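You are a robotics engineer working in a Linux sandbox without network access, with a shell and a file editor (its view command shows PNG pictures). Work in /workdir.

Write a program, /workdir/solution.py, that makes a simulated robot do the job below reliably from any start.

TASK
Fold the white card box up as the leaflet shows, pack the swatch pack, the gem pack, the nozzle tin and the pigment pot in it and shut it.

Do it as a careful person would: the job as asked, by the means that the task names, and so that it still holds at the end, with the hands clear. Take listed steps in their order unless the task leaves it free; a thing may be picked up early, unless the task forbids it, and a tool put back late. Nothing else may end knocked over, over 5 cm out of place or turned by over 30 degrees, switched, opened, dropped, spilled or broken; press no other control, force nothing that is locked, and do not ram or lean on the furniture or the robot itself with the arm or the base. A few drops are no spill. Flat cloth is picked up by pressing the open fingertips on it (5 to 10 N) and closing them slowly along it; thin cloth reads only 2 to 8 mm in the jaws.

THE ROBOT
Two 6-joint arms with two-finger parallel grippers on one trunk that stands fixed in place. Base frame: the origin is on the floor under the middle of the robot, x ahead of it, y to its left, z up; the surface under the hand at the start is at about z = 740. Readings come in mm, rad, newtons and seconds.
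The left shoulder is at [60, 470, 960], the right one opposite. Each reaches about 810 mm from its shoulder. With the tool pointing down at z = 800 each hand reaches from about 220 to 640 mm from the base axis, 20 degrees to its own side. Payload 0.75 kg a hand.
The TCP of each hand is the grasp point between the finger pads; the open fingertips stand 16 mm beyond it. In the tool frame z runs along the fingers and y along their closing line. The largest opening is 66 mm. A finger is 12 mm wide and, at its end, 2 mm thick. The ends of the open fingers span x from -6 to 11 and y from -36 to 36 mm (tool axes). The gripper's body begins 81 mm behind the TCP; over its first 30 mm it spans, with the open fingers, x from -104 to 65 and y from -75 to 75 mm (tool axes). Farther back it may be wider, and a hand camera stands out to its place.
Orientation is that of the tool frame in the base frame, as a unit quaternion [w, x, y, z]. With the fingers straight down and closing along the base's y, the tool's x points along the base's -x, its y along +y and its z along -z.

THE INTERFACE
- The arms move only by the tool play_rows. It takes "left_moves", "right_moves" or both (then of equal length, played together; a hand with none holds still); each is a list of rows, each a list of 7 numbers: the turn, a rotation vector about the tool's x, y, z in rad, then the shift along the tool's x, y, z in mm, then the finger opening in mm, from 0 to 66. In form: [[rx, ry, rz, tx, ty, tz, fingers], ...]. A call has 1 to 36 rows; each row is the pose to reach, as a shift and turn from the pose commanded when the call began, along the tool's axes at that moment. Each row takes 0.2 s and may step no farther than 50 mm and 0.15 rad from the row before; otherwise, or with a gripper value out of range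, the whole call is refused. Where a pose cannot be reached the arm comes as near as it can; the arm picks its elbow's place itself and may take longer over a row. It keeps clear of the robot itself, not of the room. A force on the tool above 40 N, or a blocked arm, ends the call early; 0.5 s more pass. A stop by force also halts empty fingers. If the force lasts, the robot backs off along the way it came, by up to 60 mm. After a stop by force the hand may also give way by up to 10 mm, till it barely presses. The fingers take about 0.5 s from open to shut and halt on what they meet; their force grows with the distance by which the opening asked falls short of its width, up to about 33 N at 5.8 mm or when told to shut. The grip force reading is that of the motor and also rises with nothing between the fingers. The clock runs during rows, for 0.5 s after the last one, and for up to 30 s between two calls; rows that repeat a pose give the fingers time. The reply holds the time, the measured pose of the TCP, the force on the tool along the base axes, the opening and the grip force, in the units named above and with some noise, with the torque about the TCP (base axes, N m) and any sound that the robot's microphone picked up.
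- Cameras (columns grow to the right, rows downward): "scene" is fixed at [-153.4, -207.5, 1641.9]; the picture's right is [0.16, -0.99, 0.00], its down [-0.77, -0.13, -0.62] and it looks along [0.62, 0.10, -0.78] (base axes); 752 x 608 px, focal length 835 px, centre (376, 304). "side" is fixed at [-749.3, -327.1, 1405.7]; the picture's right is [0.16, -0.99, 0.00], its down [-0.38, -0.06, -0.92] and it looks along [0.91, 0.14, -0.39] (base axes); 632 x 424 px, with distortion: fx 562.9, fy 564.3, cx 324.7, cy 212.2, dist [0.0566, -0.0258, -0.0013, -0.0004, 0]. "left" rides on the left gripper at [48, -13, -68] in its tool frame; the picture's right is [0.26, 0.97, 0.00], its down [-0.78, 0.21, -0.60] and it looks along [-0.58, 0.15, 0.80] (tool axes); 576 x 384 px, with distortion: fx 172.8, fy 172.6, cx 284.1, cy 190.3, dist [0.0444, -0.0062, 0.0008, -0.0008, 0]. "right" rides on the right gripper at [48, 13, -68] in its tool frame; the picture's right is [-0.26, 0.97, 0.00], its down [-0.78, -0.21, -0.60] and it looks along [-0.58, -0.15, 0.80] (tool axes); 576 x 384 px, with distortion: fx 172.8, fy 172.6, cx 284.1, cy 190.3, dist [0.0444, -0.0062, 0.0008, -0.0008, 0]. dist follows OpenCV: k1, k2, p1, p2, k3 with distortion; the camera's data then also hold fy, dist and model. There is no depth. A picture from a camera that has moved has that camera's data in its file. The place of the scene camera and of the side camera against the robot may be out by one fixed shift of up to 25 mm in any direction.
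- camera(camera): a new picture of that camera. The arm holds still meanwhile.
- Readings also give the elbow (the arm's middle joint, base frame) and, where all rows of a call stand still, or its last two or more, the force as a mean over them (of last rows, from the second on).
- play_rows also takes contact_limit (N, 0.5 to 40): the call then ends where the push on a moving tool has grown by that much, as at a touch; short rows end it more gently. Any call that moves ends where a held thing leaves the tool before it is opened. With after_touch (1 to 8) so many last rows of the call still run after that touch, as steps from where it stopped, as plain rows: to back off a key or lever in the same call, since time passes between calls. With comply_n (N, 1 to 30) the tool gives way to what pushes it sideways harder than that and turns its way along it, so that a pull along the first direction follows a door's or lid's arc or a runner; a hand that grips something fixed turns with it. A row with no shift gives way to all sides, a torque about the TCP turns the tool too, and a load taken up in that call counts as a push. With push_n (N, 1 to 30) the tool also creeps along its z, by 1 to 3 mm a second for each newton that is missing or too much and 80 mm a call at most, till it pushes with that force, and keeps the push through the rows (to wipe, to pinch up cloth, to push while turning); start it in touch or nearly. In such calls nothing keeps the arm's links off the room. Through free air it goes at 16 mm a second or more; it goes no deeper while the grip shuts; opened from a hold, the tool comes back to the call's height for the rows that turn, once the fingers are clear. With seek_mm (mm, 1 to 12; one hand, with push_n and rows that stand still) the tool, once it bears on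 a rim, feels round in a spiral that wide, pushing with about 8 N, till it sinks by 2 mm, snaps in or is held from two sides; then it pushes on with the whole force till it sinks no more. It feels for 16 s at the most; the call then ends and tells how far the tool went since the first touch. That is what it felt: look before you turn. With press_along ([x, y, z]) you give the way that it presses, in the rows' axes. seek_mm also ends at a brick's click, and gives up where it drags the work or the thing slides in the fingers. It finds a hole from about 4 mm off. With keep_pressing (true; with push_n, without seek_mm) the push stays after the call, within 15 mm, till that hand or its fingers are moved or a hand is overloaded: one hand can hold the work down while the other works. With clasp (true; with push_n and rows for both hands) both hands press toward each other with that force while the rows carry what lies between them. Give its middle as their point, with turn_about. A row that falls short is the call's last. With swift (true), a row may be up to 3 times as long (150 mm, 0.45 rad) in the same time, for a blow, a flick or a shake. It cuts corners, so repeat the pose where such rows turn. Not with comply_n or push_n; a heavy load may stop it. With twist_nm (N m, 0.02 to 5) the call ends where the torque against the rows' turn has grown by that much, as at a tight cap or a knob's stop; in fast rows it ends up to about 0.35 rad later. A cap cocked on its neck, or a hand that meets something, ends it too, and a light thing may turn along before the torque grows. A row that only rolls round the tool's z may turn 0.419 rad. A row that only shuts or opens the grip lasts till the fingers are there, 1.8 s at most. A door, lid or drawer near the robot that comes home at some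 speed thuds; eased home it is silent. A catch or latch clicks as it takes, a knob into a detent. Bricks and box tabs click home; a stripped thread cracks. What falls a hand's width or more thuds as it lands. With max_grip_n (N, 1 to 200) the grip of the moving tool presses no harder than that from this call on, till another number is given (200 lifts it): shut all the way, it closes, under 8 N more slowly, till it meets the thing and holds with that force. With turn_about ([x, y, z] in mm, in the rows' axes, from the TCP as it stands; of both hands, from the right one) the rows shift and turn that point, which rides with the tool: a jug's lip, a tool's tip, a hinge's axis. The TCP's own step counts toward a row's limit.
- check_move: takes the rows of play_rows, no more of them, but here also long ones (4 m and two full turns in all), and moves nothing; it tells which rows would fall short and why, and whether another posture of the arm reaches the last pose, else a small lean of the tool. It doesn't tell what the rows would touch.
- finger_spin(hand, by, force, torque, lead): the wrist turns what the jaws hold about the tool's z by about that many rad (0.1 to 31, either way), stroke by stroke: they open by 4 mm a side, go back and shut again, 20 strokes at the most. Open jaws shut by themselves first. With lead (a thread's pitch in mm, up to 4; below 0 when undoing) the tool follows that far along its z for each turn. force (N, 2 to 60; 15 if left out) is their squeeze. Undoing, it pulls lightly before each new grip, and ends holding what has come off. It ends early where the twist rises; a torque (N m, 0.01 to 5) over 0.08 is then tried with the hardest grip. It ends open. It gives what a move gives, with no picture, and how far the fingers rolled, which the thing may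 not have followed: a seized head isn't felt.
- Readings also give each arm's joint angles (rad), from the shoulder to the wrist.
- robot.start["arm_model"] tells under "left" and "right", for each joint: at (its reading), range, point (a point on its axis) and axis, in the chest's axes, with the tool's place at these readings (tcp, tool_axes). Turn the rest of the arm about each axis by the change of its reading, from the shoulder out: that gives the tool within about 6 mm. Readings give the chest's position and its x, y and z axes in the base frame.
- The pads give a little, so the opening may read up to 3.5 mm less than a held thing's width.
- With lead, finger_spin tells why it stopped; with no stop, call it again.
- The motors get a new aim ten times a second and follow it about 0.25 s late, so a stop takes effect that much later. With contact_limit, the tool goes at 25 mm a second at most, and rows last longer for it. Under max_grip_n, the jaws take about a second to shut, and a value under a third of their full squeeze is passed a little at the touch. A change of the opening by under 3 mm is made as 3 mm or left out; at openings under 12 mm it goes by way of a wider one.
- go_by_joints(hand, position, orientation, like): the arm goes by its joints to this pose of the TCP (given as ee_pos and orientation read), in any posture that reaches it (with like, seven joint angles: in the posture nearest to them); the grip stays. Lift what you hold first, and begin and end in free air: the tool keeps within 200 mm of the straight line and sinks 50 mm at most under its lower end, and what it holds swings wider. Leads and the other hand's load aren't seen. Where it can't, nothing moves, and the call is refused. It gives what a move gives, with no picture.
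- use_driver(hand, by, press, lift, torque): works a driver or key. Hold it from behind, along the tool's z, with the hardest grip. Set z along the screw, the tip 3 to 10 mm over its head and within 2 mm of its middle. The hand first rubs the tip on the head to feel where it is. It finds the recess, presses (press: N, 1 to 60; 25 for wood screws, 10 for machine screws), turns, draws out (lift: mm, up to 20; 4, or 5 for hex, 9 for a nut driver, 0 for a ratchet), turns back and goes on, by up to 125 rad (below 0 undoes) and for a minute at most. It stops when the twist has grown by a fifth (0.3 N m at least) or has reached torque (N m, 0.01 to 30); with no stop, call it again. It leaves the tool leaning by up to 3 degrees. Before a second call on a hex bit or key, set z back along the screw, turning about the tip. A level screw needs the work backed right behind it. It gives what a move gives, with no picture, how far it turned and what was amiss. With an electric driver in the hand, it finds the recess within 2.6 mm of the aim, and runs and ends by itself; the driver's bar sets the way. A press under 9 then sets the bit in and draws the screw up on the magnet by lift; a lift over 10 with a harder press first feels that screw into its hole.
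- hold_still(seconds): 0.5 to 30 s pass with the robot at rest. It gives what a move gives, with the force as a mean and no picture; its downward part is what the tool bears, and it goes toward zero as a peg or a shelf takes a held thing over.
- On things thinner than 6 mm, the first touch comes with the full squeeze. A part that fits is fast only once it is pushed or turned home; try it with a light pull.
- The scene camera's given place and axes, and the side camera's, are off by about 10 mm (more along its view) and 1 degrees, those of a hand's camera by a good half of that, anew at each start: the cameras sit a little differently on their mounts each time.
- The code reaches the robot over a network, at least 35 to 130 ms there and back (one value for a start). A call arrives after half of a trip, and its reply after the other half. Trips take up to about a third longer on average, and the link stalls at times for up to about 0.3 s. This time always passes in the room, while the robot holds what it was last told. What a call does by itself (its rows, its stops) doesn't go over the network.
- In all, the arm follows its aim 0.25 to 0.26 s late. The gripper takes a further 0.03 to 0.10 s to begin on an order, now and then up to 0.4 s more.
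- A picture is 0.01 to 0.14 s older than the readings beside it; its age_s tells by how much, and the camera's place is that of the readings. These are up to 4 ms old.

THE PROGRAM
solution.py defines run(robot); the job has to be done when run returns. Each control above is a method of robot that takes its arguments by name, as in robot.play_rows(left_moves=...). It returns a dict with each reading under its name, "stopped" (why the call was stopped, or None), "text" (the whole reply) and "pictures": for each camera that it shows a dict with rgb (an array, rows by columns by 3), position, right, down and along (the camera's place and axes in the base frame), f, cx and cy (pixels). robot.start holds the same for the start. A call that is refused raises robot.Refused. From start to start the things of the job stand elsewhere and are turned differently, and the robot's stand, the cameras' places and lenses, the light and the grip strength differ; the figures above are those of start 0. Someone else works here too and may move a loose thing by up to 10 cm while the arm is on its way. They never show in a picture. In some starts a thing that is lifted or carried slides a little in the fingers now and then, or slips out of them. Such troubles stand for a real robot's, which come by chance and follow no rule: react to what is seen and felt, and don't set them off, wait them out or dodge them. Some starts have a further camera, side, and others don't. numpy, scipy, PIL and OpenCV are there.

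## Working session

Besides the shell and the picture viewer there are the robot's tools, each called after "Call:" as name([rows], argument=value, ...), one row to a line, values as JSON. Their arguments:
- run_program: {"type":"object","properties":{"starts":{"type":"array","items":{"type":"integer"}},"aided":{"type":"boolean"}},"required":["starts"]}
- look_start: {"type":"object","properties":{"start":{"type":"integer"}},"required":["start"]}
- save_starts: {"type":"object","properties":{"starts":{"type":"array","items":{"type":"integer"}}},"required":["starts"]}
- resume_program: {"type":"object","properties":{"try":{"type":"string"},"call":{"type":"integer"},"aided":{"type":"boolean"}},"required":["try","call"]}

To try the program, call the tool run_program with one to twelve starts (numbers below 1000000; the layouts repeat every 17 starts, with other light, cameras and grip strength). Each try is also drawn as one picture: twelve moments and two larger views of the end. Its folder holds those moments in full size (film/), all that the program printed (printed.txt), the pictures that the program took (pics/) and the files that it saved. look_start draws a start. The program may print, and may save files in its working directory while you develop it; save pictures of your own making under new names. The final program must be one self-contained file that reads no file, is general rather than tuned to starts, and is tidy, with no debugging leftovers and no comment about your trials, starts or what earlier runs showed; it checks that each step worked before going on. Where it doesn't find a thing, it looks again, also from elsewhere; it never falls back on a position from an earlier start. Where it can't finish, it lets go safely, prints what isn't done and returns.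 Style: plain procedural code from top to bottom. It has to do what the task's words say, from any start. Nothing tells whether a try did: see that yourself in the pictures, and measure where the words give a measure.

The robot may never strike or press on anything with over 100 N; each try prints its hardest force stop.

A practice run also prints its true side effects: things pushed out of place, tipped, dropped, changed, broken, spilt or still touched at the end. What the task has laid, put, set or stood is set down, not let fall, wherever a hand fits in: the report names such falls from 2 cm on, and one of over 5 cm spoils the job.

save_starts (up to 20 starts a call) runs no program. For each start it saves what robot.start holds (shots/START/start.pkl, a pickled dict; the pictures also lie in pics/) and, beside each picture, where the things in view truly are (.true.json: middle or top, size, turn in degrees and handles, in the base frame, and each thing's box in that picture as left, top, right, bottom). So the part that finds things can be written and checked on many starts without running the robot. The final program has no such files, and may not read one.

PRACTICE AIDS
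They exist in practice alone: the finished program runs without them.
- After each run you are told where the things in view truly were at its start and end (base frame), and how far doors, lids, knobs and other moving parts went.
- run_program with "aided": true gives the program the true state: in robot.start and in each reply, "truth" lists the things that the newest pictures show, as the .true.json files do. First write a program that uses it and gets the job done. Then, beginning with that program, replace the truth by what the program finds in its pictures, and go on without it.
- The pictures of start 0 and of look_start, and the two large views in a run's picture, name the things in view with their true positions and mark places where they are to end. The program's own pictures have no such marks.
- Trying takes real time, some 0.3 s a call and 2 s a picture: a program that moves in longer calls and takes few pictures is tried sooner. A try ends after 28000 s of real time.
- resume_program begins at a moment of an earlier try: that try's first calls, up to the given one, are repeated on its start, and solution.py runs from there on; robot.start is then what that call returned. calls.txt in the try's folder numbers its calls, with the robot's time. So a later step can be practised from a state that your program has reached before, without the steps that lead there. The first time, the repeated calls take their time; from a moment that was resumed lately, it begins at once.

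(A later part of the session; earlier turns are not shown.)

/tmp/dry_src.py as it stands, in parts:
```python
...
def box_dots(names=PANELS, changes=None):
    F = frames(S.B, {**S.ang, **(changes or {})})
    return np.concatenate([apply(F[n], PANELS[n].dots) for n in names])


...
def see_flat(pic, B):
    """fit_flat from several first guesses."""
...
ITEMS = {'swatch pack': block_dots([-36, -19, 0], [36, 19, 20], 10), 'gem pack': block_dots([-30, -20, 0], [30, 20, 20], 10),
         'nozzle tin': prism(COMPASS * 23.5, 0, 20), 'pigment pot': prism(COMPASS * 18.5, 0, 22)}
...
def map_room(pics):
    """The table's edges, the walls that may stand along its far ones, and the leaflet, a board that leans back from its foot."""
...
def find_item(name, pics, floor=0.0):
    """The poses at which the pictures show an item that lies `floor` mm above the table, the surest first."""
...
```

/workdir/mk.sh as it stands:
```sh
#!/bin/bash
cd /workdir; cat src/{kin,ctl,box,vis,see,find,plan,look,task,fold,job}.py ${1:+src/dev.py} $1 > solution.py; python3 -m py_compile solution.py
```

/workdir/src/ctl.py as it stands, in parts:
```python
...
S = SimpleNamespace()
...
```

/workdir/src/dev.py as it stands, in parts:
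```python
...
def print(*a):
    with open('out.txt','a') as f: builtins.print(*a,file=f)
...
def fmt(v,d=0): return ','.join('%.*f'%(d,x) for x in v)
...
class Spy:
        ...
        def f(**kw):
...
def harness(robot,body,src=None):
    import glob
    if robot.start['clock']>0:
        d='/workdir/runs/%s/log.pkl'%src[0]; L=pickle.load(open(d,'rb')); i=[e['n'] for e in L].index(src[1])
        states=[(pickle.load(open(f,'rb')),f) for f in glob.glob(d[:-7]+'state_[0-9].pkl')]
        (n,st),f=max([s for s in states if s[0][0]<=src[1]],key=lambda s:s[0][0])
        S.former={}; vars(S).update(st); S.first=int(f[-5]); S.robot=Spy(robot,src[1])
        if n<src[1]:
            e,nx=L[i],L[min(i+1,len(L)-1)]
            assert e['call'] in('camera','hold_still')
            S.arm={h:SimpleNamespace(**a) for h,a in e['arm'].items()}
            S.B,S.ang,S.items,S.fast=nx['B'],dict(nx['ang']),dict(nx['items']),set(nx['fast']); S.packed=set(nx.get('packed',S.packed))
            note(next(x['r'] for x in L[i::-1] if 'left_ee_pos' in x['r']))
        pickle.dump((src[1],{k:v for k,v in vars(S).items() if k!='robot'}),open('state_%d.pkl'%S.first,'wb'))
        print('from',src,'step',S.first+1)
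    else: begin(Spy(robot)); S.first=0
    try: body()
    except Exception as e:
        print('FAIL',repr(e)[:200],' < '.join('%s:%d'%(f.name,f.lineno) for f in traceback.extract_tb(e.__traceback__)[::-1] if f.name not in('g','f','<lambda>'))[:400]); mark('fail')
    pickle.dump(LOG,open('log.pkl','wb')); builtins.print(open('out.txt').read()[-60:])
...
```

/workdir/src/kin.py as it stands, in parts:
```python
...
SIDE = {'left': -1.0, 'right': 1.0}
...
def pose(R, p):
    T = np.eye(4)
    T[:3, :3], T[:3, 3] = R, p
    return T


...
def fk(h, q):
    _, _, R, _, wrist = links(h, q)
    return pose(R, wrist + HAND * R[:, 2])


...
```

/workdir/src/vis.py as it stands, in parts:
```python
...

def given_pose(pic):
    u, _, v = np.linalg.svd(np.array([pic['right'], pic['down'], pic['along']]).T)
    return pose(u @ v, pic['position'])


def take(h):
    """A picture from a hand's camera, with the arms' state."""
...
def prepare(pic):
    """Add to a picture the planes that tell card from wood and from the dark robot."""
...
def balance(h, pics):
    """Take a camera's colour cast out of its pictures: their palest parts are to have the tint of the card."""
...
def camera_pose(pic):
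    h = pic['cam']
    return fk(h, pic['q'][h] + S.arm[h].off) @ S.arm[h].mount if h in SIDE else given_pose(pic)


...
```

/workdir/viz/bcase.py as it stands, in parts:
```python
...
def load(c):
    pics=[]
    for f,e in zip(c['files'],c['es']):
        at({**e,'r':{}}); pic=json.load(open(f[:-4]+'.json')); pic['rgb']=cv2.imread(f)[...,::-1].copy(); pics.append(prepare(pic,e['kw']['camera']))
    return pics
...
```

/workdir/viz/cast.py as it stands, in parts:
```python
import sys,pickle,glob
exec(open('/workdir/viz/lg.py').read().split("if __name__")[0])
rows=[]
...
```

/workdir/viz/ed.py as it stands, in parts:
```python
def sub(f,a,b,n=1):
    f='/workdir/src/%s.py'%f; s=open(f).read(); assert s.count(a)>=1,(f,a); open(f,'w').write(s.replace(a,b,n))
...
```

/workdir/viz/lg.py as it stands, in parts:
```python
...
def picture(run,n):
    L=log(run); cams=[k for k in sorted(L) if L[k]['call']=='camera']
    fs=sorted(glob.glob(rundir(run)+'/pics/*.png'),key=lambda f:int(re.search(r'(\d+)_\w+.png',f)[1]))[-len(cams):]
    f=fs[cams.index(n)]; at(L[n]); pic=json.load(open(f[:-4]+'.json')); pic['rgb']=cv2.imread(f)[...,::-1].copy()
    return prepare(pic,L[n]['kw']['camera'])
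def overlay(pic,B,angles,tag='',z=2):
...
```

```bash
cd /workdir && cat viz/ed.py && python3 - <<'E'
exec(open('/workdir/viz/ed.py').read())
sub('vis','''def given_pose(pic):
    u, _, v = np.linalg.svd(np.array([pic['right'], pic['down'], pic['along']]).T)
    return pose(u @ v, pic['position'])


''','')
sub('vis',"    return fk(h, pic['q'][h] + S.arm[h].off) @ S.arm[h].mount if h in SIDE else given_pose(pic)","    return fk(h, pic['q'][h] + S.arm[h].off) @ S.arm[h].mount")
E
grep -n "\['cam'\]\|in SIDE else\|\.hand in SIDE\|'scene'" src/{kin,ctl,box,vis,see,find,plan,look,task,fold,job}.py; cat viz/dry.py; cat viz/world.py
```

```text
def sub(f,a,b,n=1):
    f='/workdir/src/%s.py'%f; s=open(f).read(); assert s.count(a)>=1,(f,a); open(f,'w').write(s.replace(a,b,n))
def fun(f,name,new):
    import re
    f='/workdir/src/%s.py'%f; s=open(f).read(); m=re.search(r'^def %s\(.*?(?=^\S|\Z)'%name,s,re.S|re.M); assert m,name
    open(f,'w').write(s[:m.start()]+(new.strip('\n')+'\n'+'\n\n'*(m.end()<len(s)) if new else '')+s[m.end():])
src/vis.py:30:    a = cv2.GaussianBlur(pic['rgb'].astype(np.float32), (0, 0), 0.6) * S.arm[pic['cam']].gain
src/vis.py:50:    h = pic['cam']
src/see.py:93:    return SimpleNamespace(hand=pic['cam'], q=pic['q'].get(pic['cam']), C=C0 @ dpose(x), H=H, agree=(np.abs(r) < 0.8).sum(), count=len(e.at))
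src/look.py:30:        S.mounts[h] = fit_mount(h, [p for p in S.pics if p['cam'] == h])
src/look.py:41:        own = [p for p in S.pics if p['cam'] == h]
# offline dry run with an ideal robot: checks planning only.  usage: dry.py [-v] layouts...
import sys,pickle,time,traceback,os,copy
os.environ['OMP_NUM_THREADS']=os.environ['OPENBLAS_NUM_THREADS']='1'
src=''.join(open('/workdir/src/%s.py'%n).read() for n in 'kin ctl box vis see find plan look task fold job'.split())
open('/tmp/dry_src.py','w').write(src); exec(compile(src,'/tmp/dry_src.py','exec'))
np.set_printoptions(precision=1,suppress=True,linewidth=200)
W=pickle.load(open('/workdir/viz/world.pkl','rb')); V='-v' in sys.argv
def fmt(v,d=0): return ','.join('%.*f'%(d,x) for x in v)
def pl(x): return fmt(x[:3]*[1,1,57.3])
OUT=[]
def say(s):
    OUT.append(s)
    if V: print(' ',s,flush=True)
class Refused(Exception): pass
class Fake:
    Refused=Refused
    def __init__(s,start): s.start=start; s.t=0; s.n=0; s.force=200
    def rep(s,**k):
        s.n+=1; s.t+=k.get('seconds',0); r={'stopped':None,'clock':s.t}
        for h,a in S.arm.items():
            q=np.delete(k['like'],2) if k.get('hand')==h else a.aim
            w=a.grip; tip=apply(fk(h,q),TIP)
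            for name,T in S.items.items():
                if w==0 and (S.held==name or np.linalg.norm(tip-T[:3,3])<26) and s.force==ITEM_GRIP: w=np.ptp(ITEMS[name][:,1])-1
            if w==0 and s.force==11: w=40
            r[h+'_joint angles']=np.insert(q,2,0); r[h+'_ee_pos']=fk(h,q)[:3,3]; r[h+'_grip_width']=w; r[h+'_wrist_force']=np.zeros(3); r[h+'_finger_force']=0
        if any(v[-1][6]==7.2 for n,v in k.items() if 'moves' in n): r['heard']='click, click'
        return r
    def play_rows(s,**k):
        s.force=k.get('max_grip_n',s.force); s.t+=.7+.2*max(len(v) for n,v in k.items() if 'moves' in n); return s.rep(**k)
    def __getattr__(s,k): return s.rep
def take(cam): S.robot.t+=2; return dict(cam=cam)
def fit_mount(*a): return None
def see_flat(*a): return SimpleNamespace(hand=a[0]['cam'],q=S.arm[a[0]['cam']].q,place=0)
def keep_views(fits): S.views+=fits; return np.zeros(len(S.views))
def check_box(h): pass
def find_item(name,pics,floor=0): return [S.items[name]]
def note_items(*a): pass
def support(pics,B,angles,names): return -sum(abs(angles[n]-S.ang[n]) for n in angles)
def see_box(pics,B,angles,ranges): return SimpleNamespace(B=B,angles=dict(angles),share=1,sd=np.zeros(3),agree=dict.fromkeys(PANELS,99),count=dict.fromkeys(PANELS,99))
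def survey(aside):
    w=copy.deepcopy(W[L]); S.pics=overview(aside); S.B,S.table,S.walls,S.leaflet,S.lens=w['B'],w['table'],w['walls'],w['leaflet'],w['lens']
    S.mounts={}; S.views=[]; S.places=[place_of(S.B)]; sight_in(3); S.items=w['items']
def wrap(name,text):
    f=globals()[name]
    def g(*a,**k):
        t=time.process_time()
        r=f(*a,**k); say(text(*a)+('[%.0fs]'%(time.process_time()-t) if time.process_time()-t>8 else '')); return r
    globals()[name]=g
ab=lambda n:''.join(w[0] for w in n.split())
wrap('slide_leg',lambda g:'slide>'+pl(place_of(S.B)))
wrap('carry_item',lambda n,g:'%s>%s'%(n[:3],'box' if S.items[n][2,3]>741 else fmt(S.items[n][:2,3])))
if V:
    for n in ('nip_up','lay_over','fold_ear'): wrap(n,lambda p,*a,n=n:n+' '+p)
    for n in ('raise_front','lock_front','raise_lid','shut_lid'): wrap(n,lambda n=n:n)
_route=route
def route(h,ends,width):
    stops,lack=_route(h,ends,width)
    if sys._getframe(1).f_code.co_name=='travel' and lack.max()>3: say('!travel(%s,%s)'%(sys._getframe(2).f_code.co_name,fmt(lack)))
    return stops,lack
_print=print
for L in [int(a) for a in sys.argv[1:] if a[0]!='-']:
    OUT.clear(); t0=time.time(); begin(Fake(pickle.load(open('/workdir/shots/2/start.pkl','rb'))))
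    try:
        for what,step in STEPS:
            say('|'+step.__name__[:9]); step()
    except Exception as e:
        say('FAIL '+(str(e) if isinstance(e,(Trouble,Stuck)) else repr(e)[:150]+' '+' < '.join('%s:%d'%(f.name,f.lineno) for f in traceback.extract_tb(e.__traceback__)[::-1] if 'dry_src' in f.filename)))
    print('L%d %s cpu %.0f sim %.0f calls %d:'%(L,pl(place_of(W[L]['B'])),time.time()-t0,S.robot.t,S.robot.n),'' if V else ' '.join(OUT),flush=True)
# cache table/walls/leaflet/items/box for each layout -> viz/world.pkl
import sys; sys.path.insert(0,'/workdir/viz')
exec(open('/workdir/viz/top.py').read().split("if __name__")[0])
exec(open('/workdir/viz/tsee.py').read().split("if __name__")[0])
W={}; ims=[]
st=pickle.load(open('/workdir/shots/19/start.pkl','rb')); begin(SimpleNamespace(start=st))
use=[load(f,e) for f,e in pictures('052_start19')]
lens={}
for h in SIDE:
    own=[p for p in use if p['cam']==h]
    fingers = np.max([p['open'] for p in own], 0) * (np.arange(len(own[0]['open'])) < own[0]['cy'] + 25)[:, None]
    lens[h]={**{k:own[0][k] for k in ('f','fy','cx','cy','dist')},'open':cv2.erode(fingers, np.ones((15, 15)), borderValue=0)}
for L in range(17):
    n={0:17,1:18,10:27,12:29,5:22,7:24,2:19}.get(L,L)
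    st=pickle.load(open('/workdir/shots/%d/start.pkl'%n,'rb')); T=truths(n)
    use=[load(f,e) for f,e in pictures('052_start%d'%n)] if glob.glob('/workdir/runs/052_start%d'%n) else []
    begin(SimpleNamespace(start=st))
    use+=[prepare(dict(st['pictures'][c]),c) for c in st['pictures']]
    b=T['white card box']; S.B=box_pose([*b['centre'][:2],np.radians(b['yaw']-90),740.])
    map_room(use)
    items={k:box_pose([*T[k]['centre'][:2],np.radians(T[k]['yaw']),740.]) for k in ITEMS if k in T}
    W[L]=dict(B=S.B,table=S.table,walls=S.walls,leaflet=S.leaflet,items=items,lens=lens); print(L,n,len(items),len(S.walls))
    im=top(n)
    for e,c in [(e,(0,255,255)) for e in S.table]+[(e,(0,0,255)) for e in S.walls]:
        p=-e[3]*e[:3]; t=np.cross(UP,e[:3]); cv2.line(im,tuple(map(int,px(p-1500*t))),tuple(map(int,px(p+1500*t))),c,1)
    for p in px(S.leaflet): cv2.circle(im,tuple(map(int,p)),1,(255,0,255),-1)
    ims.append(im)
pickle.dump(W,open('/workdir/viz/world.pkl','wb'))
cv2.imwrite('/workdir/viz/a.png',mont(ims,5,392,266))
```

```bash
cd /workdir && cat src/see.py src/job.py
```

```text
# ---------------------------------------------------------------- seeing the box

HINGES = list(PANELS)[1:]
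FLAT = dict.fromkeys(PANELS, 0.0)


def box_pose(x):
    return pose(rz(x[2]), [x[0], x[1], x[3]])


def place_of(B):
    return np.array([B[0, 3], B[1, 3], np.arctan2(B[1, 0], B[0, 0]), B[2, 3]])


def edges_seen(pic, C, F, names, reach):
    """Where the picture shows the edges of these panels: their panel, own point, pixel, normal, offset and whether each was found."""
    which = np.concatenate([np.full(len(PANELS[n].edge), list(PANELS).index(n)) for n in names])
    own = np.concatenate([PANELS[n].edge for n in names])
    X = np.concatenate([apply(F[n], PANELS[n].edge) for n in names])
    T = np.concatenate([PANELS[n].tangent @ F[n][:3, :3].T for n in names])
    eye, at = C[:3, 3], project(pic, C, X)
    k = np.flatnonzero(((X - eye) @ C[:3, 2] > 15) & (pixels(pic['open'], at) > 0.9) & (np.linalg.norm(np.cross(T, unit(X - eye)), axis=1) > 0.4))
    aside = unit(np.cross(T[k], X[k] - eye)) * np.linalg.norm(X[k] - eye, axis=1, keepdims=True) / pic['f']
    white = shows_white(eye, np.concatenate([X[k] + f * aside for f in (-1, -0.2, 0.2, 1, -6, 6)]), F).reshape(6, -1)
    step = (white[0] == white[1]) & (white[1] != white[2]) & (white[2] == white[3])
    k, aside, bare = k[step], (aside * np.where(white[0], 1, -1)[:, None])[step], ~np.where(white[0], white[5], white[4])[step]
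    n = unit(project(pic, C, X[k] + 0.5 * T[k]) - at[k])[:, ::-1] * [-1, 1]
    n *= np.sign(((project(pic, C, X[k] + aside) - at[k]) * n).sum(1, keepdims=True))
    v, warm, free = [profiles(pic[plane], at[k], n, reach) for plane in ('white', 'warm', 'open')]
    drop = v[:, 6:-10] - v[:, 10:-6]
    within, past, beyond = warm[:, 4:-12], warm[:, 11:-5], warm[:, 16:]
    warmer = (within < 0.09) & (past > within + 0.015) & (np.fmax(past, beyond) > within + 0.055 * bare[:, None])
    off, size = best_step(drop, (drop > 0.2 * v[:, 6:-10] + 3) & warmer & (free[:, 8:-8] > 0.9), reach)
    return SimpleNamespace(which=which[k], own=own[k], at=at[k] + off[:, None] * n, n=n, off=off, found=size > 0)


def misses(pic, C, F, e):
    T = np.array(list(F.values()))[e.which[e.found]]
    X = (T[:, :3, :3] @ e.own[e.found, :, None])[..., 0] + T[:, :3, 3]
    return ((project(pic, C, X) - e.at[e.found]) * e.n[e.found]).sum(1)


def support(pics, B, angles, names, reach=3):
    """How much the pictures speak for these panels: their edges are found, and no wood or colour shows within them."""
    F, score = frames(B, angles), 0
    face = np.concatenate([apply(F[n], PANELS[n].face) for n in names])
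    for pic in pics:
        e, at = edges_seen(pic, camera_pose(pic), F, names, reach), project(pic, camera_pose(pic), face)
        score += (e.found * np.exp(-2 * (e.off / reach) ** 2) - 0.3).sum() - 2 * (pixels(pic['warm'] * pic['open'], at) > 0.1).sum()
    return score


def fit_box(pics, B, angles, names, reaches):
    """The base's pose and the creases' angles from the edges of the panels named, with the share of them that agrees."""
    free = [n for n in HINGES if angles[n] != 0 and n not in S.fast]
    x = x0 = np.r_[place_of(B)[:3], [angles[n] for n in free]]
    views = [(pic, camera_pose(pic)) for pic in pics]

    def shape(y):
        return box_pose(np.r_[y[:3], B[2, 3]]), {**angles, **dict(zip(free, y[3:]))}

    def miss(y):
        F = frames(*shape(y))
        return np.concatenate([misses(pic, C, F, e) for (pic, C), e in zip(views, seen)])
    for reach in reaches:
        seen = [edges_seen(pic, C, frames(*shape(x)), names, reach) for pic, C in views]
        x, H, r = solve(miss, x, x0, [8, 8, 0.06] + [4.0] * len(free), max(reach / 5, 0.6), 2)
    agree = np.bincount(np.concatenate([e.which[e.found] for e in seen])[np.abs(r) < 1.3], minlength=len(PANELS))
    count = np.bincount(np.concatenate([e.which for e in seen]), minlength=len(PANELS))
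    return SimpleNamespace(B=shape(x)[0], angles=shape(x)[1], agree=dict(zip(PANELS, agree)), count=dict(zip(PANELS, count)),
                           share=agree.sum() / (count.sum() + 10), sd=np.sqrt(np.diag(np.linalg.inv(H))))


def see_box(pics, B, angles, ranges):
    """Fit the box, where each crease in `ranges` may stand anywhere between two angles."""
    fit = fit_box(pics, B, angles, [n for n in PANELS if n not in family(ranges)], (14, 9, 5, 3))
    angles = fit.angles
    for name in [n for n in HINGES if n in ranges or (angles[n] != 0 and n not in S.fast)]:
        tries = np.arange(*ranges.get(name, (angles[name] - 15, angles[name] + 16)), 3.0) + 1e-3
        names = [n for n in family([name]) if n == name or n not in family(set(ranges) - {name})]
        scores = [support(pics, fit.B, {**angles, name: a}, names) - abs(a - angles[name]) / (12 if name in ranges else 3) for a in tries]
        angles[name] = tries[np.argmax(scores)]
    return fit_box(pics, fit.B, angles, list(PANELS), (4, 3, 2))


def fit_flat(pic, C0):
    """The camera's pose in the frame of the flat blank, its information and the count of edge points that agree."""
    F, x = frames(np.eye(4), FLAT), np.zeros(6)
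    for reach in (24, 18, 12, 8, 5, 3, 2):
        e = edges_seen(pic, C0 @ dpose(x), F, list(PANELS), reach)
        x, H, r = solve(lambda y: misses(pic, C0 @ dpose(y), F, e), x, np.zeros(6), [0.08] * 3 + [25] * 3, max(reach / 6, 0.4))
    return SimpleNamespace(hand=pic['cam'], q=pic['q'].get(pic['cam']), C=C0 @ dpose(x), H=H, agree=(np.abs(r) < 0.8).sum(), count=len(e.at))


def see_flat(pic, B):
    """fit_flat from several first guesses."""
    fits = []
    for w in ([0, 0], [0.07, 0], [-0.07, 0], [0, 0.07], [0, -0.07]):
        fits.append(fit_flat(pic, inv(B) @ camera_pose(pic) @ dpose(w + [0, 0, 0, 0])))
        if fits[-1].agree > max(0.8 * fits[-1].count, 100):
            break
    return max(fits, key=lambda f: f.agree)


def calibrate():
    """Joint offsets, camera mounts and the blank's poses that explain all views of the flat blank."""
    count = len(S.places)
    x0 = np.concatenate([np.r_[np.zeros(6), S.mounts[h][0]] for h in SIDE] + [[740.0]] + [p[:3] for p in S.places])
    x = np.concatenate([np.r_[S.arm[h].off, dlog(inv(MOUNT[h]) @ S.arm[h].mount)] for h in SIDE] + [[S.places[0][3]]] + [p[:3] for p in S.places])
    W = np.diag(np.concatenate([[0.015, 0.006, 0.006, 0.05, 0.05, 0.06] + [1.0] * 6] * 2 + [[1.0]] + [[200.0, 200.0, 1.0]] * count) ** -2.0)
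    for k, h in enumerate(SIDE):
        W[12 * k + 6:12 * k + 12, 12 * k + 6:12 * k + 12] = np.linalg.inv(np.linalg.inv(S.mounts[h][1]) + np.diag([0.002] * 3 + [0.3] * 3) ** 2)
    whiten = [np.linalg.inv(np.linalg.cholesky(0.3 * np.linalg.inv(v.H) + np.diag([0.002] * 3 + [0.5] * 3) ** 2)) for v in S.views]

    def miss(y):
        out = []
        for v, L in zip(S.views, whiten):
            k, j = 12 * list(SIDE).index(v.hand), 25 + 3 * v.place
            C = inv(box_pose(np.r_[y[j:j + 3], y[24]])) @ fk(v.hand, v.q + y[k:k + 6]) @ MOUNT[v.hand] @ dpose(y[k + 6:k + 12])
            out.append(L @ dlog(inv(v.C) @ C))
        return np.concatenate(out) / 4
    for scale in (4.0, 1.0, 0.5):
        x, _, r = solve(miss, x, x0, W * (0.125 / scale) ** 2, scale, 2)
    for k, h in enumerate(SIDE):
        S.arm[h].off, S.arm[h].mount = x[12 * k:12 * k + 6], MOUNT[h] @ dpose(x[12 * k + 6:12 * k + 12])
    S.places = [np.r_[x[25 + 3 * j:28 + 3 * j], x[24]] for j in range(count)]
    S.B = box_pose(S.places[-1])
    return np.sqrt((4 * r.reshape(-1, 6)) ** 2).mean(1)


# ---------------------------------------------------------------- the job

def find_everything():
    for h in SIDE:
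        anchor(h, PARK)
    for aside in (0.0, 0.12, -0.12):
        try:
            survey(aside)
            break
        except Trouble as trouble:
            print('Looking again:', trouble)
    else:
        raise Trouble('the cameras do not show the flat box')
    for name in ITEMS:
        if name not in S.items:
            seek_item(name)


def centre_blank():
    """Slide the blank between the arms and finish the calibration there."""
    def calibrate_here():
        S.views = [v for v in S.views if v.place == 0]
        S.places = [S.places[0], place_of(S.B)]
        sight_in(4)
        S.pics = []
    places = standing_places()
    if not places:
        raise Trouble('there is no room to fold the box')
    slide(places[0], 12)
    persist(lambda: not S.pics, calibrate_here, None, 'the arms cannot be calibrated', 3)


def fold_sides():
    for name in SIDES:
        stand_up(name, 80, 155)


def fold_ears():
    for name in EARS:
        persist(lambda: S.ang[name] > 72, lambda: fold_ear(name), {name: (-30, 130), PANELS[name].parent: (50, 100)}, 'the %s does not stay in' % name)


def fold_front():
    shapes = [dict(zip(FRONT, a)) for a in ((0, 0, 12), (28, 3, 40), (48, 3, 22), (48, 4, 48), (52, 35, 62), (88, 55, 118))]
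    S.clicks = 0
    for _ in range(6):
        persist(front_stands, raise_front, {}, 'the front wall does not stay up', 5, shapes[:4])
        for name in SIDES:
            persist(lambda: S.ang[name] > 77, lambda: lay_over(name, 93), {name: (50, 100)}, 'the %s does not stay up' % name, 5, [{}, {'front wall': 20}])
        if front_stands():
            attempt(lock_front)
            if S.clicks >= 2:
                S.ang.update({**dict(zip(FRONT, (89.5, 86, 93))), **dict.fromkeys(SIDES + EARS[:2], 89.0)})
                S.fast = set(FRONT + SIDES + EARS[:2])
                return look()
            look(None, shapes[1:])
    raise Stuck('the front wall does not lock')


def fold_lid():
    for name in WINGS:
        stand_up(name, 85, 162)
    stand_up('lid flap', 56, 105)
    persist(lambda: S.ang['back wall'] + S.ang['lid'] > 14, raise_lid, {'back wall': (0, 60)}, 'the lid does not stay up')
    attempt(press_wall)


def pack_items():
    for name in ITEMS:
        persist(lambda: name in S.packed, lambda: pack(name), None, 'the %s is not in the box' % name, 6)


def shut_box():
    sprung = [{'back wall': a, 'lid': b, 'lid flap': S.ang['lid flap']} for a, b in ((25, 2), (45, 20), (55, 45), (72, 55), (86, 70))]
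    for _ in range(6):
        tucked = S.ang['back wall'] + S.ang['lid'] > 164
        flush = attempt(press_lid if tucked else shut_lid) and tucked
        look(None, sprung + [SHUT], (25, 40))
        if flush and S.ang['back wall'] + S.ang['lid'] > 170:
            return
    raise Stuck('the lid does not stay shut')


STEPS = [('find the box and the items', find_everything), ('bring the box within reach', centre_blank), ('fold up the sides', fold_sides),
         ('fold in the ears', fold_ears), ('fold and lock the front wall', fold_front), ('fold the wings, the flap and the lid', fold_lid),
         ('pack the four items', pack_items), ('shut the box', shut_box)]


def run(robot):
    begin(robot)
    for k, (_, step) in enumerate(STEPS):
        try:
            step()
        except (Stuck, Trouble, robot.Refused) as trouble:
            let_go()
            print('Stopped: %s. Not done: %s.' % (trouble, '; '.join(what for what, _ in STEPS[k:])))
            return
    for h in SIDE:
        park(h)
    print('The box is folded, packed and shut.')
```

```bash
cd /workdir && python3 - <<'E'
import re
s=open('viz/lg.py').read()
s=s.replace("    return prepare(pic,L[n]['kw']['camera'])","    pic['cam']=h=L[n]['kw']['camera']; pic['q']={g:S.arm[g].q for g in SIDE}; pic['width']={g:S.reading[g+'_grip_width'] for g in SIDE}\n    return prepare(pic)")
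s=s.replace("S.arm={h:SimpleNamespace(**a) for h,a in e['arm'].items()}","S.arm={h:SimpleNamespace(**{'gain':np.float32(1),**a}) for h,a in e['arm'].items()}")
open('viz/lg.py','w').write(s)
s=open('src/dev.py').read()
s=s.replace("        pickle.dump((src[1],{k:v","        for a in S.arm.values(): a.gain=getattr(a,'gain',np.float32(1))\n        pickle.dump((src[1],{k:v")
open('src/dev.py','w').write(s)
E
cat > viz/wb.py <<'E'
import os; os.environ['OMP_NUM_THREADS']=os.environ['OPENBLAS_NUM_THREADS']='1'
import sys,pickle,glob
exec(open('/workdir/viz/lg.py').read().split("if __name__")[0])
cv2.setNumThreads(1)
def summary():
    map_room(S.pics)
    ints=[]
    for name in ITEMS:
        F=find_item(name,S.pics); ref=REF.get(name)
        box=cKDTree(box_dots()[:,:2]); F=[T for T in F if box.query(T[:2,3])[0]>14]
        good=[ref is not None and np.linalg.norm((T-ref)[:2,3])<15 for T in F]
        ints.append('%d/%d%s'%(sum(good),len(F),'' if good and good[0] else '!'))
    ag=sum(see_flat(p,S.B).agree for p in S.pics[6:])
    return 'leaf %s %3.0f items %s agree %d'%(fmt(S.leaflet[10,:2]),np.degrees(np.arctan2(*(S.leaflet[31]-S.leaflet[10])[1::-1])),' '.join(ints),ag)
def one(f):
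    global REF
    n,st=pickle.load(open(f,'rb')); vars(S).update(st)
    if len(S.pics)<10: return None
    run=f.split('/')[-2]; N=int(run.split('start')[1]); REF=dict(S.items)
    for a in S.arm.values(): a.gain=np.float32(1)
    for p in S.pics: prepare(p)
    a=summary()
    for h in SIDE:
        own=[p for p in S.pics if p['cam']==h]; balance(h,own[:3])
        for p in own: prepare(p)
    return N%17,'L%02d %4d %s | %s | %s'%(N%17,N,a,summary(),' '.join(fmt(S.arm[h].gain[[0,2]],2) for h in SIDE))
if __name__=='__main__':
    from multiprocessing import Pool
    fs={int(f.split('/')[-2].split('start')[1]):f for f in sorted(glob.glob('/workdir/runs/0[6-9]*/state_1.pkl'))}
    with Pool(os.cpu_count()) as p: R=[r for r in p.map(one,list(fs.values()),1) if r]
    for r in sorted(R): print(r[1])
E
nproc; time python3 viz/wb.py
```

```text
2
L00   34 leaf 481,-373 -63 items 10/10 14/14 7/7 5/5 agree 1276 | leaf 481,-373 -63 items 10/11 14/14 8/8 5/5 agree 1275 | 1.03,0.97 1.06,0.96
L00  119 leaf 481,-373 -63 items 12/12 14/14 6/6 6/6 agree 1313 | leaf 481,-373 -63 items 12/13 14/14 6/6 6/6 agree 1328 | 1.03,0.98 1.06,0.98
L01    1 leaf 512,-269 -51 items 12/13 14/14 11/11 7/7 agree 844 | leaf 512,-269 -51 items 12/13 14/14 11/11 7/7 agree 843 | 1.00,1.00 0.99,1.02
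L01   35 leaf 504,-269 -51 items 13/14 12/12 10/10 6/6 agree 935 | leaf 504,-269 -51 items 13/14 12/12 10/10 6/6 agree 940 | 1.07,0.97 1.01,1.02
L01   52 leaf 504,-269 -51 items 16/17 15/15 10/10 8/8 agree 756 | leaf 504,-269 -51 items 16/17 16/16 8/8 8/8 agree 756 | 1.02,0.99 0.98,1.01
L01  120 leaf 504,-269 -51 items 14/15 15/15 5/5 7/7 agree 779 | leaf 504,-269 -51 items 14/15 15/15 6/6 7/7 agree 777 | 0.99,1.00 1.00,1.01
L02    2 leaf 598,-28  18 items 10/10 10/10 4/4 3/3 agree 1486 | leaf 598,-28  18 items 10/10 9/9 4/4 3/3 agree 1490 | 1.04,1.02 1.02,1.05
L02   36 leaf 590,-28  18 items 10/10 11/11 6/6 2/2 agree 1115 | leaf 590,-28  18 items 10/10 11/11 6/6 2/2 agree 1117 | 1.01,1.00 1.00,1.00
L02   53 leaf 598,-28  18 items 8/12 11/11 3/3 4/4 agree 1444 | leaf 598,-36  21 items 8/12 11/11 3/3 4/4 agree 1440 | 0.98,1.03 0.96,1.04
L02  121 leaf 598,-36  21 items 10/12 8/8 4/4 4/4 agree 1464 | leaf 598,-36  21 items 10/12 8/8 4/4 4/4 agree 1463 | 1.00,1.00 1.00,1.00
L03    3 leaf 726,54  -3 items 13/15 8/10 4/7 7/7 agree 1100 | leaf 726,54  -3 items 13/14 8/10 4/4 7/7 agree 1101 | 1.08,0.95 1.01,0.98
L03   20 leaf 734,62  -3 items 15/17 12/12 2/2 8/8 agree 1181 | leaf 734,54  -3 items 15/17 12/12 4/4 8/8 agree 1185 | 0.99,1.06 0.96,1.04
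L03   37 leaf 734,54  -3 items 15/17 12/12 2/2 8/8 agree 1255 | leaf 734,54  -3 items 15/16 12/12 4/4 8/8 agree 1257 | 1.01,1.03 1.03,1.02
L03   54 leaf 726,62  -3 items 15/16 12/12 2/2 8/8 agree 1152 | leaf 726,54  -3 items 15/16 12/12 4/4 8/8 agree 1156 | 0.97,1.02 1.00,1.03
L03  122 leaf 734,62  -3 items 13/14 12/12 2/2 8/8 agree 1259 | leaf 734,54  -3 items 13/15 12/12 3/3 8/8 agree 1261 | 0.96,1.05 0.95,1.06
L04    4 leaf 512,-422 -45 items 8/9 8/8 4/4 4/4 agree 961 | leaf 512,-414 -45 items 8/9 8/8 5/5 5/5 agree 960 | 1.00,1.05 0.98,1.04
L04   38 leaf 512,-414 -45 items 7/7 10/10 4/4 4/4 agree 986 | leaf 512,-414 -45 items 8/8 10/10 5/5 4/4 agree 984 | 1.02,0.96 1.03,0.96
L04   55 leaf 504,-422 -45 items 8/9 8/8 7/7 5/5 agree 998 | leaf 512,-414 -45 items 8/8 8/8 7/7 5/5 agree 996 | 0.98,0.99 0.99,0.98
L04  123 leaf 504,-422 -45 items 6/7 8/8 8/8 5/5 agree 1065 | leaf 504,-422 -45 items 5/6 8/8 8/8 5/5 agree 1064 | 1.01,1.00 1.00,1.01
L05    5 leaf 710,-59   9 items 14/14 10/10 2/2 5/5 agree 1649 | leaf 702,-59   9 items 14/14 10/10 2/2 5/5 agree 1648 | 0.96,1.08 0.99,1.04
L05   39 leaf 694,-59   9 items 9/12 6/6 1/1 4/4 agree 1481 | leaf 702,-59   9 items 9/13 7/7 1/1 5/5 agree 1477 | 1.04,0.96 1.05,0.94
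L05   56 leaf 702,-59   9 items 9/13 10/10 2/2 4/4 agree 1692 | leaf 702,-59   9 items 10/13 10/10 2/2 4/4 agree 1697 | 1.00,1.04 1.03,1.01
L05  124 leaf 702,-59   9 items 12/13 8/8 2/2 5/5 agree 1685 | leaf 702,-59   9 items 12/13 8/8 2/2 5/5 agree 1679 | 1.02,0.97 0.96,1.00
L06    6 leaf 614,-65  -6 items 6/8 10/10 6/6 4/4 agree 1684 | leaf 606,-73  -6 items 5/6 12/12 8/8 4/4 agree 1674 | 0.96,1.04 0.99,1.04
L06   40 leaf 606,-73  -6 items 7/9 15/15 7/7 5/5 agree 1704 | leaf 606,-73  -6 items 7/9 16/16 8/8 5/5 agree 1705 | 0.99,1.02 1.00,1.01
L07    7 leaf 702,-129  -6 items 8/8 12/12 6/6 2/2 agree 1556 | leaf 710,-129  -6 items 8/8 12/12 6/6 2/2 agree 1555 | 1.00,0.95 1.04,0.95
L07   41 leaf 702,-129  -6 items 10/11 13/13 7/7 2/3 agree 1611 | leaf 702,-129  -6 items 10/11 12/12 7/7 2/3 agree 1612 | 1.02,0.94 1.04,0.94
L08    8 leaf 678,-43   6 items 8/11 20/20 13/13 8/8 agree 1673 | leaf 678,-43   6 items 8/11 20/20 9/9 8/8 agree 1673 | 1.00,0.98 0.99,0.97
L08   42 leaf 678,-35   6 items 10/11 16/16 5/5 6/6 agree 1757 | leaf 678,-43   6 items 10/12 16/16 7/7 6/6 agree 1750 | 0.98,1.05 0.97,1.05
L09    9 leaf 646,-49  -6 items 13/13 8/8 11/11 6/6 agree 1378 | leaf 646,-49  -6 items 13/13 8/8 9/9 6/6 agree 1374 | 1.03,0.94 1.01,0.98
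L09   26 leaf 646,-49  -6 items 11/11 8/8 5/5 6/6 agree 1234 | leaf 638,-49  -6 items 11/11 8/8 7/7 6/6 agree 1232 | 0.95,1.04 0.97,1.04
L09   43 leaf 646,-49  -6 items 11/12 8/8 6/6 7/7 agree 1466 | leaf 646,-49  -6 items 11/12 8/8 7/7 7/7 agree 1461 | 1.02,1.00 0.98,1.04
L10   10 leaf 415,-486 -39 items 5/5 8/8 10/10 6/6 agree 810 | leaf 415,-486 -39 items 4/4 8/8 7/7 6/6 agree 813 | 1.02,0.97 1.03,0.96
L10   44 leaf 415,-486 -36 items 4/5 10/10 7/7 6/6 agree 709 | leaf 415,-486 -36 items 4/4 10/10 9/9 6/6 agree 702 | 1.02,0.97 0.95,1.00
L11   11 leaf 582,46   0 items 7/7 14/14 8/8 2/2 agree 1495 | leaf 582,46   0 items 8/8 14/14 8/8 2/2 agree 1496 | 1.05,0.98 1.02,0.99
L11   45 leaf 582,46   0 items 6/6 12/12 10/10 3/3 agree 1653 | leaf 582,46   0 items 6/6 12/12 10/10 3/3 agree 1648 | 1.03,0.97 1.06,0.95
L11  113 leaf 582,46   0 items 4/4 14/14 10/10 3/3 agree 1718 | leaf 582,46   0 items 4/4 14/14 10/10 3/3 agree 1718 | 0.99,1.03 0.99,1.01
L12   12 leaf 465,-429 -60 items 10/11 16/16 7/7 3/3 agree 906 | leaf 465,-429 -60 items 10/11 16/16 7/7 3/3 agree 906 | 1.00,0.98 0.99,0.99
L12   46 leaf 457,-429 -60 items 8/9 14/14 12/12 6/6 agree 947 | leaf 457,-429 -60 items 9/10 14/14 12/12 6/6 agree 947 | 1.01,1.00 1.02,1.01
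L12  114 leaf 465,-429 -60 items 7/7 16/16 4/4 2/2 agree 848 | leaf 465,-429 -60 items 7/7 16/16 4/4 2/2 agree 849 | 1.00,0.99 1.01,0.97
L13   13 leaf 798,-9 -12 items 6/7 14/14 5/5 7/7 agree 1322 | leaf 790,-9 -12 items 6/7 14/14 5/5 7/7 agree 1324 | 0.98,1.03 0.99,1.04
L13   47 leaf 798,-8 -15 items 4/5 8/8 7/7 4/4 agree 1116 | leaf 798,-8 -15 items 4/5 10/10 7/7 4/4 agree 1110 | 0.98,1.01 0.95,1.02
L13  115 leaf 798,-8 -15 items 6/7 14/14 4/4 7/7 agree 1228 | leaf 798,-8 -15 items 6/7 14/14 7/7 7/7 agree 1235 | 0.95,1.04 1.01,1.01
L14   14 leaf 488,-334 -45 items 9/9 8/8 6/6 6/6 agree 1576 | leaf 488,-334 -45 items 9/9 8/8 6/6 6/6 agree 1587 | 1.03,0.98 1.01,1.00
L14   48 leaf 488,-334 -45 items 8/8 14/14 8/8 7/7 agree 1459 | leaf 488,-334 -45 items 10/10 14/14 8/8 7/7 agree 1476 | 1.04,0.98 1.03,0.98
L14  116 leaf 88,-182 135 items 9/9 12/12 4/4 7/7 agree 1391 | leaf 496,-334 -45 items 9/9 14/14 6/6 7/7 agree 1378 | 0.95,1.09 0.96,1.12
L15   15 leaf 638,-91   6 items 8/9 5/5 3/3 4/4 agree 1241 | leaf 638,-91   6 items 10/11 6/6 4/4 4/4 agree 1242 | 0.98,1.03 0.94,1.03
L15   49 leaf 638,-91   6 items 11/13 6/6 5/5 4/4 agree 1299 | leaf 638,-91   6 items 12/13 6/6 5/5 4/4 agree 1301 | 1.01,1.01 1.01,1.01
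L15  117 leaf 638,-91   6 items 9/10 4/4 5/5 4/4 agree 1260 | leaf 630,-91   6 items 11/12 5/5 6/6 4/4 agree 1260 | 0.96,1.02 0.92,1.01
L16   16 leaf 718,-107  12 items 4/4 12/12 5/6 3/3 agree 1455 | leaf 718,-99  12 items 4/4 12/12 4/4 3/3 agree 1455 | 1.03,0.96 1.03,0.95
L16   50 leaf 718,-107  12 items 4/4 14/14 5/5 3/3 agree 1552 | leaf 718,-99  12 items 4/4 14/14 7/7 3/3 agree 1547 | 0.97,1.02 1.02,0.97
L16  118 leaf 718,-107  12 items 4/4 14/14 0/0! 4/4 agree 1303 | leaf 718,-107  12 items 4/4 14/14 1/1 4/4 agree 1311 | 0.99,1.04 1.03,1.01
real	5m5.254s
user	9m44.728s
sys	0m3.231s
```

```bash
cd /workdir; python3 - <<'E'
import glob,cv2,numpy as np
for d in ['start0']+sorted(glob.glob('shots/*'),key=lambda s:int(s.split('/')[1])):
    v=[(f.split('_')[-1][:-4],cv2.imread(f)) for f in sorted(glob.glob(d+'/pics/*.png'))]
    m=[(n,round(float(a.mean()),1),int(a.max()),round(float(a.std()),1)) for n,a in v]
    if min(x[1] for x in m)<45: print(d,m)
print(len(glob.glob('shots/*')))
E
grep -n "\['q'\]\|\['width'\]" src/*.py
```

```text
start0 [('left', 5.6, 255, 33.2), ('right', 6.9, 255, 36.9), ('scene', 4.5, 255, 28.3), ('side', 4.6, 255, 29.5)]
shots/0 [('left', 0.2, 3, 0.4), ('right', 0.2, 3, 0.4), ('scene', 0.7, 9, 1.1), ('side', 0.2, 3, 0.4)]
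shots/23 [('left', 0.6, 8, 1.0), ('right', 0.3, 30, 0.6), ('scene', 0.4, 202, 1.2), ('side', 0.3, 4, 0.5)]
37
src/see.py:93:    return SimpleNamespace(hand=pic['cam'], q=pic['q'].get(pic['cam']), C=C0 @ dpose(x), H=H, agree=(np.abs(r) < 0.8).sum(), count=len(e.at))
src/vis.py:51:    return fk(h, pic['q'][h] + S.arm[h].off) @ S.arm[h].mount
src/vis.py:100:            P, T = finger_points(pic['width'][h])
```

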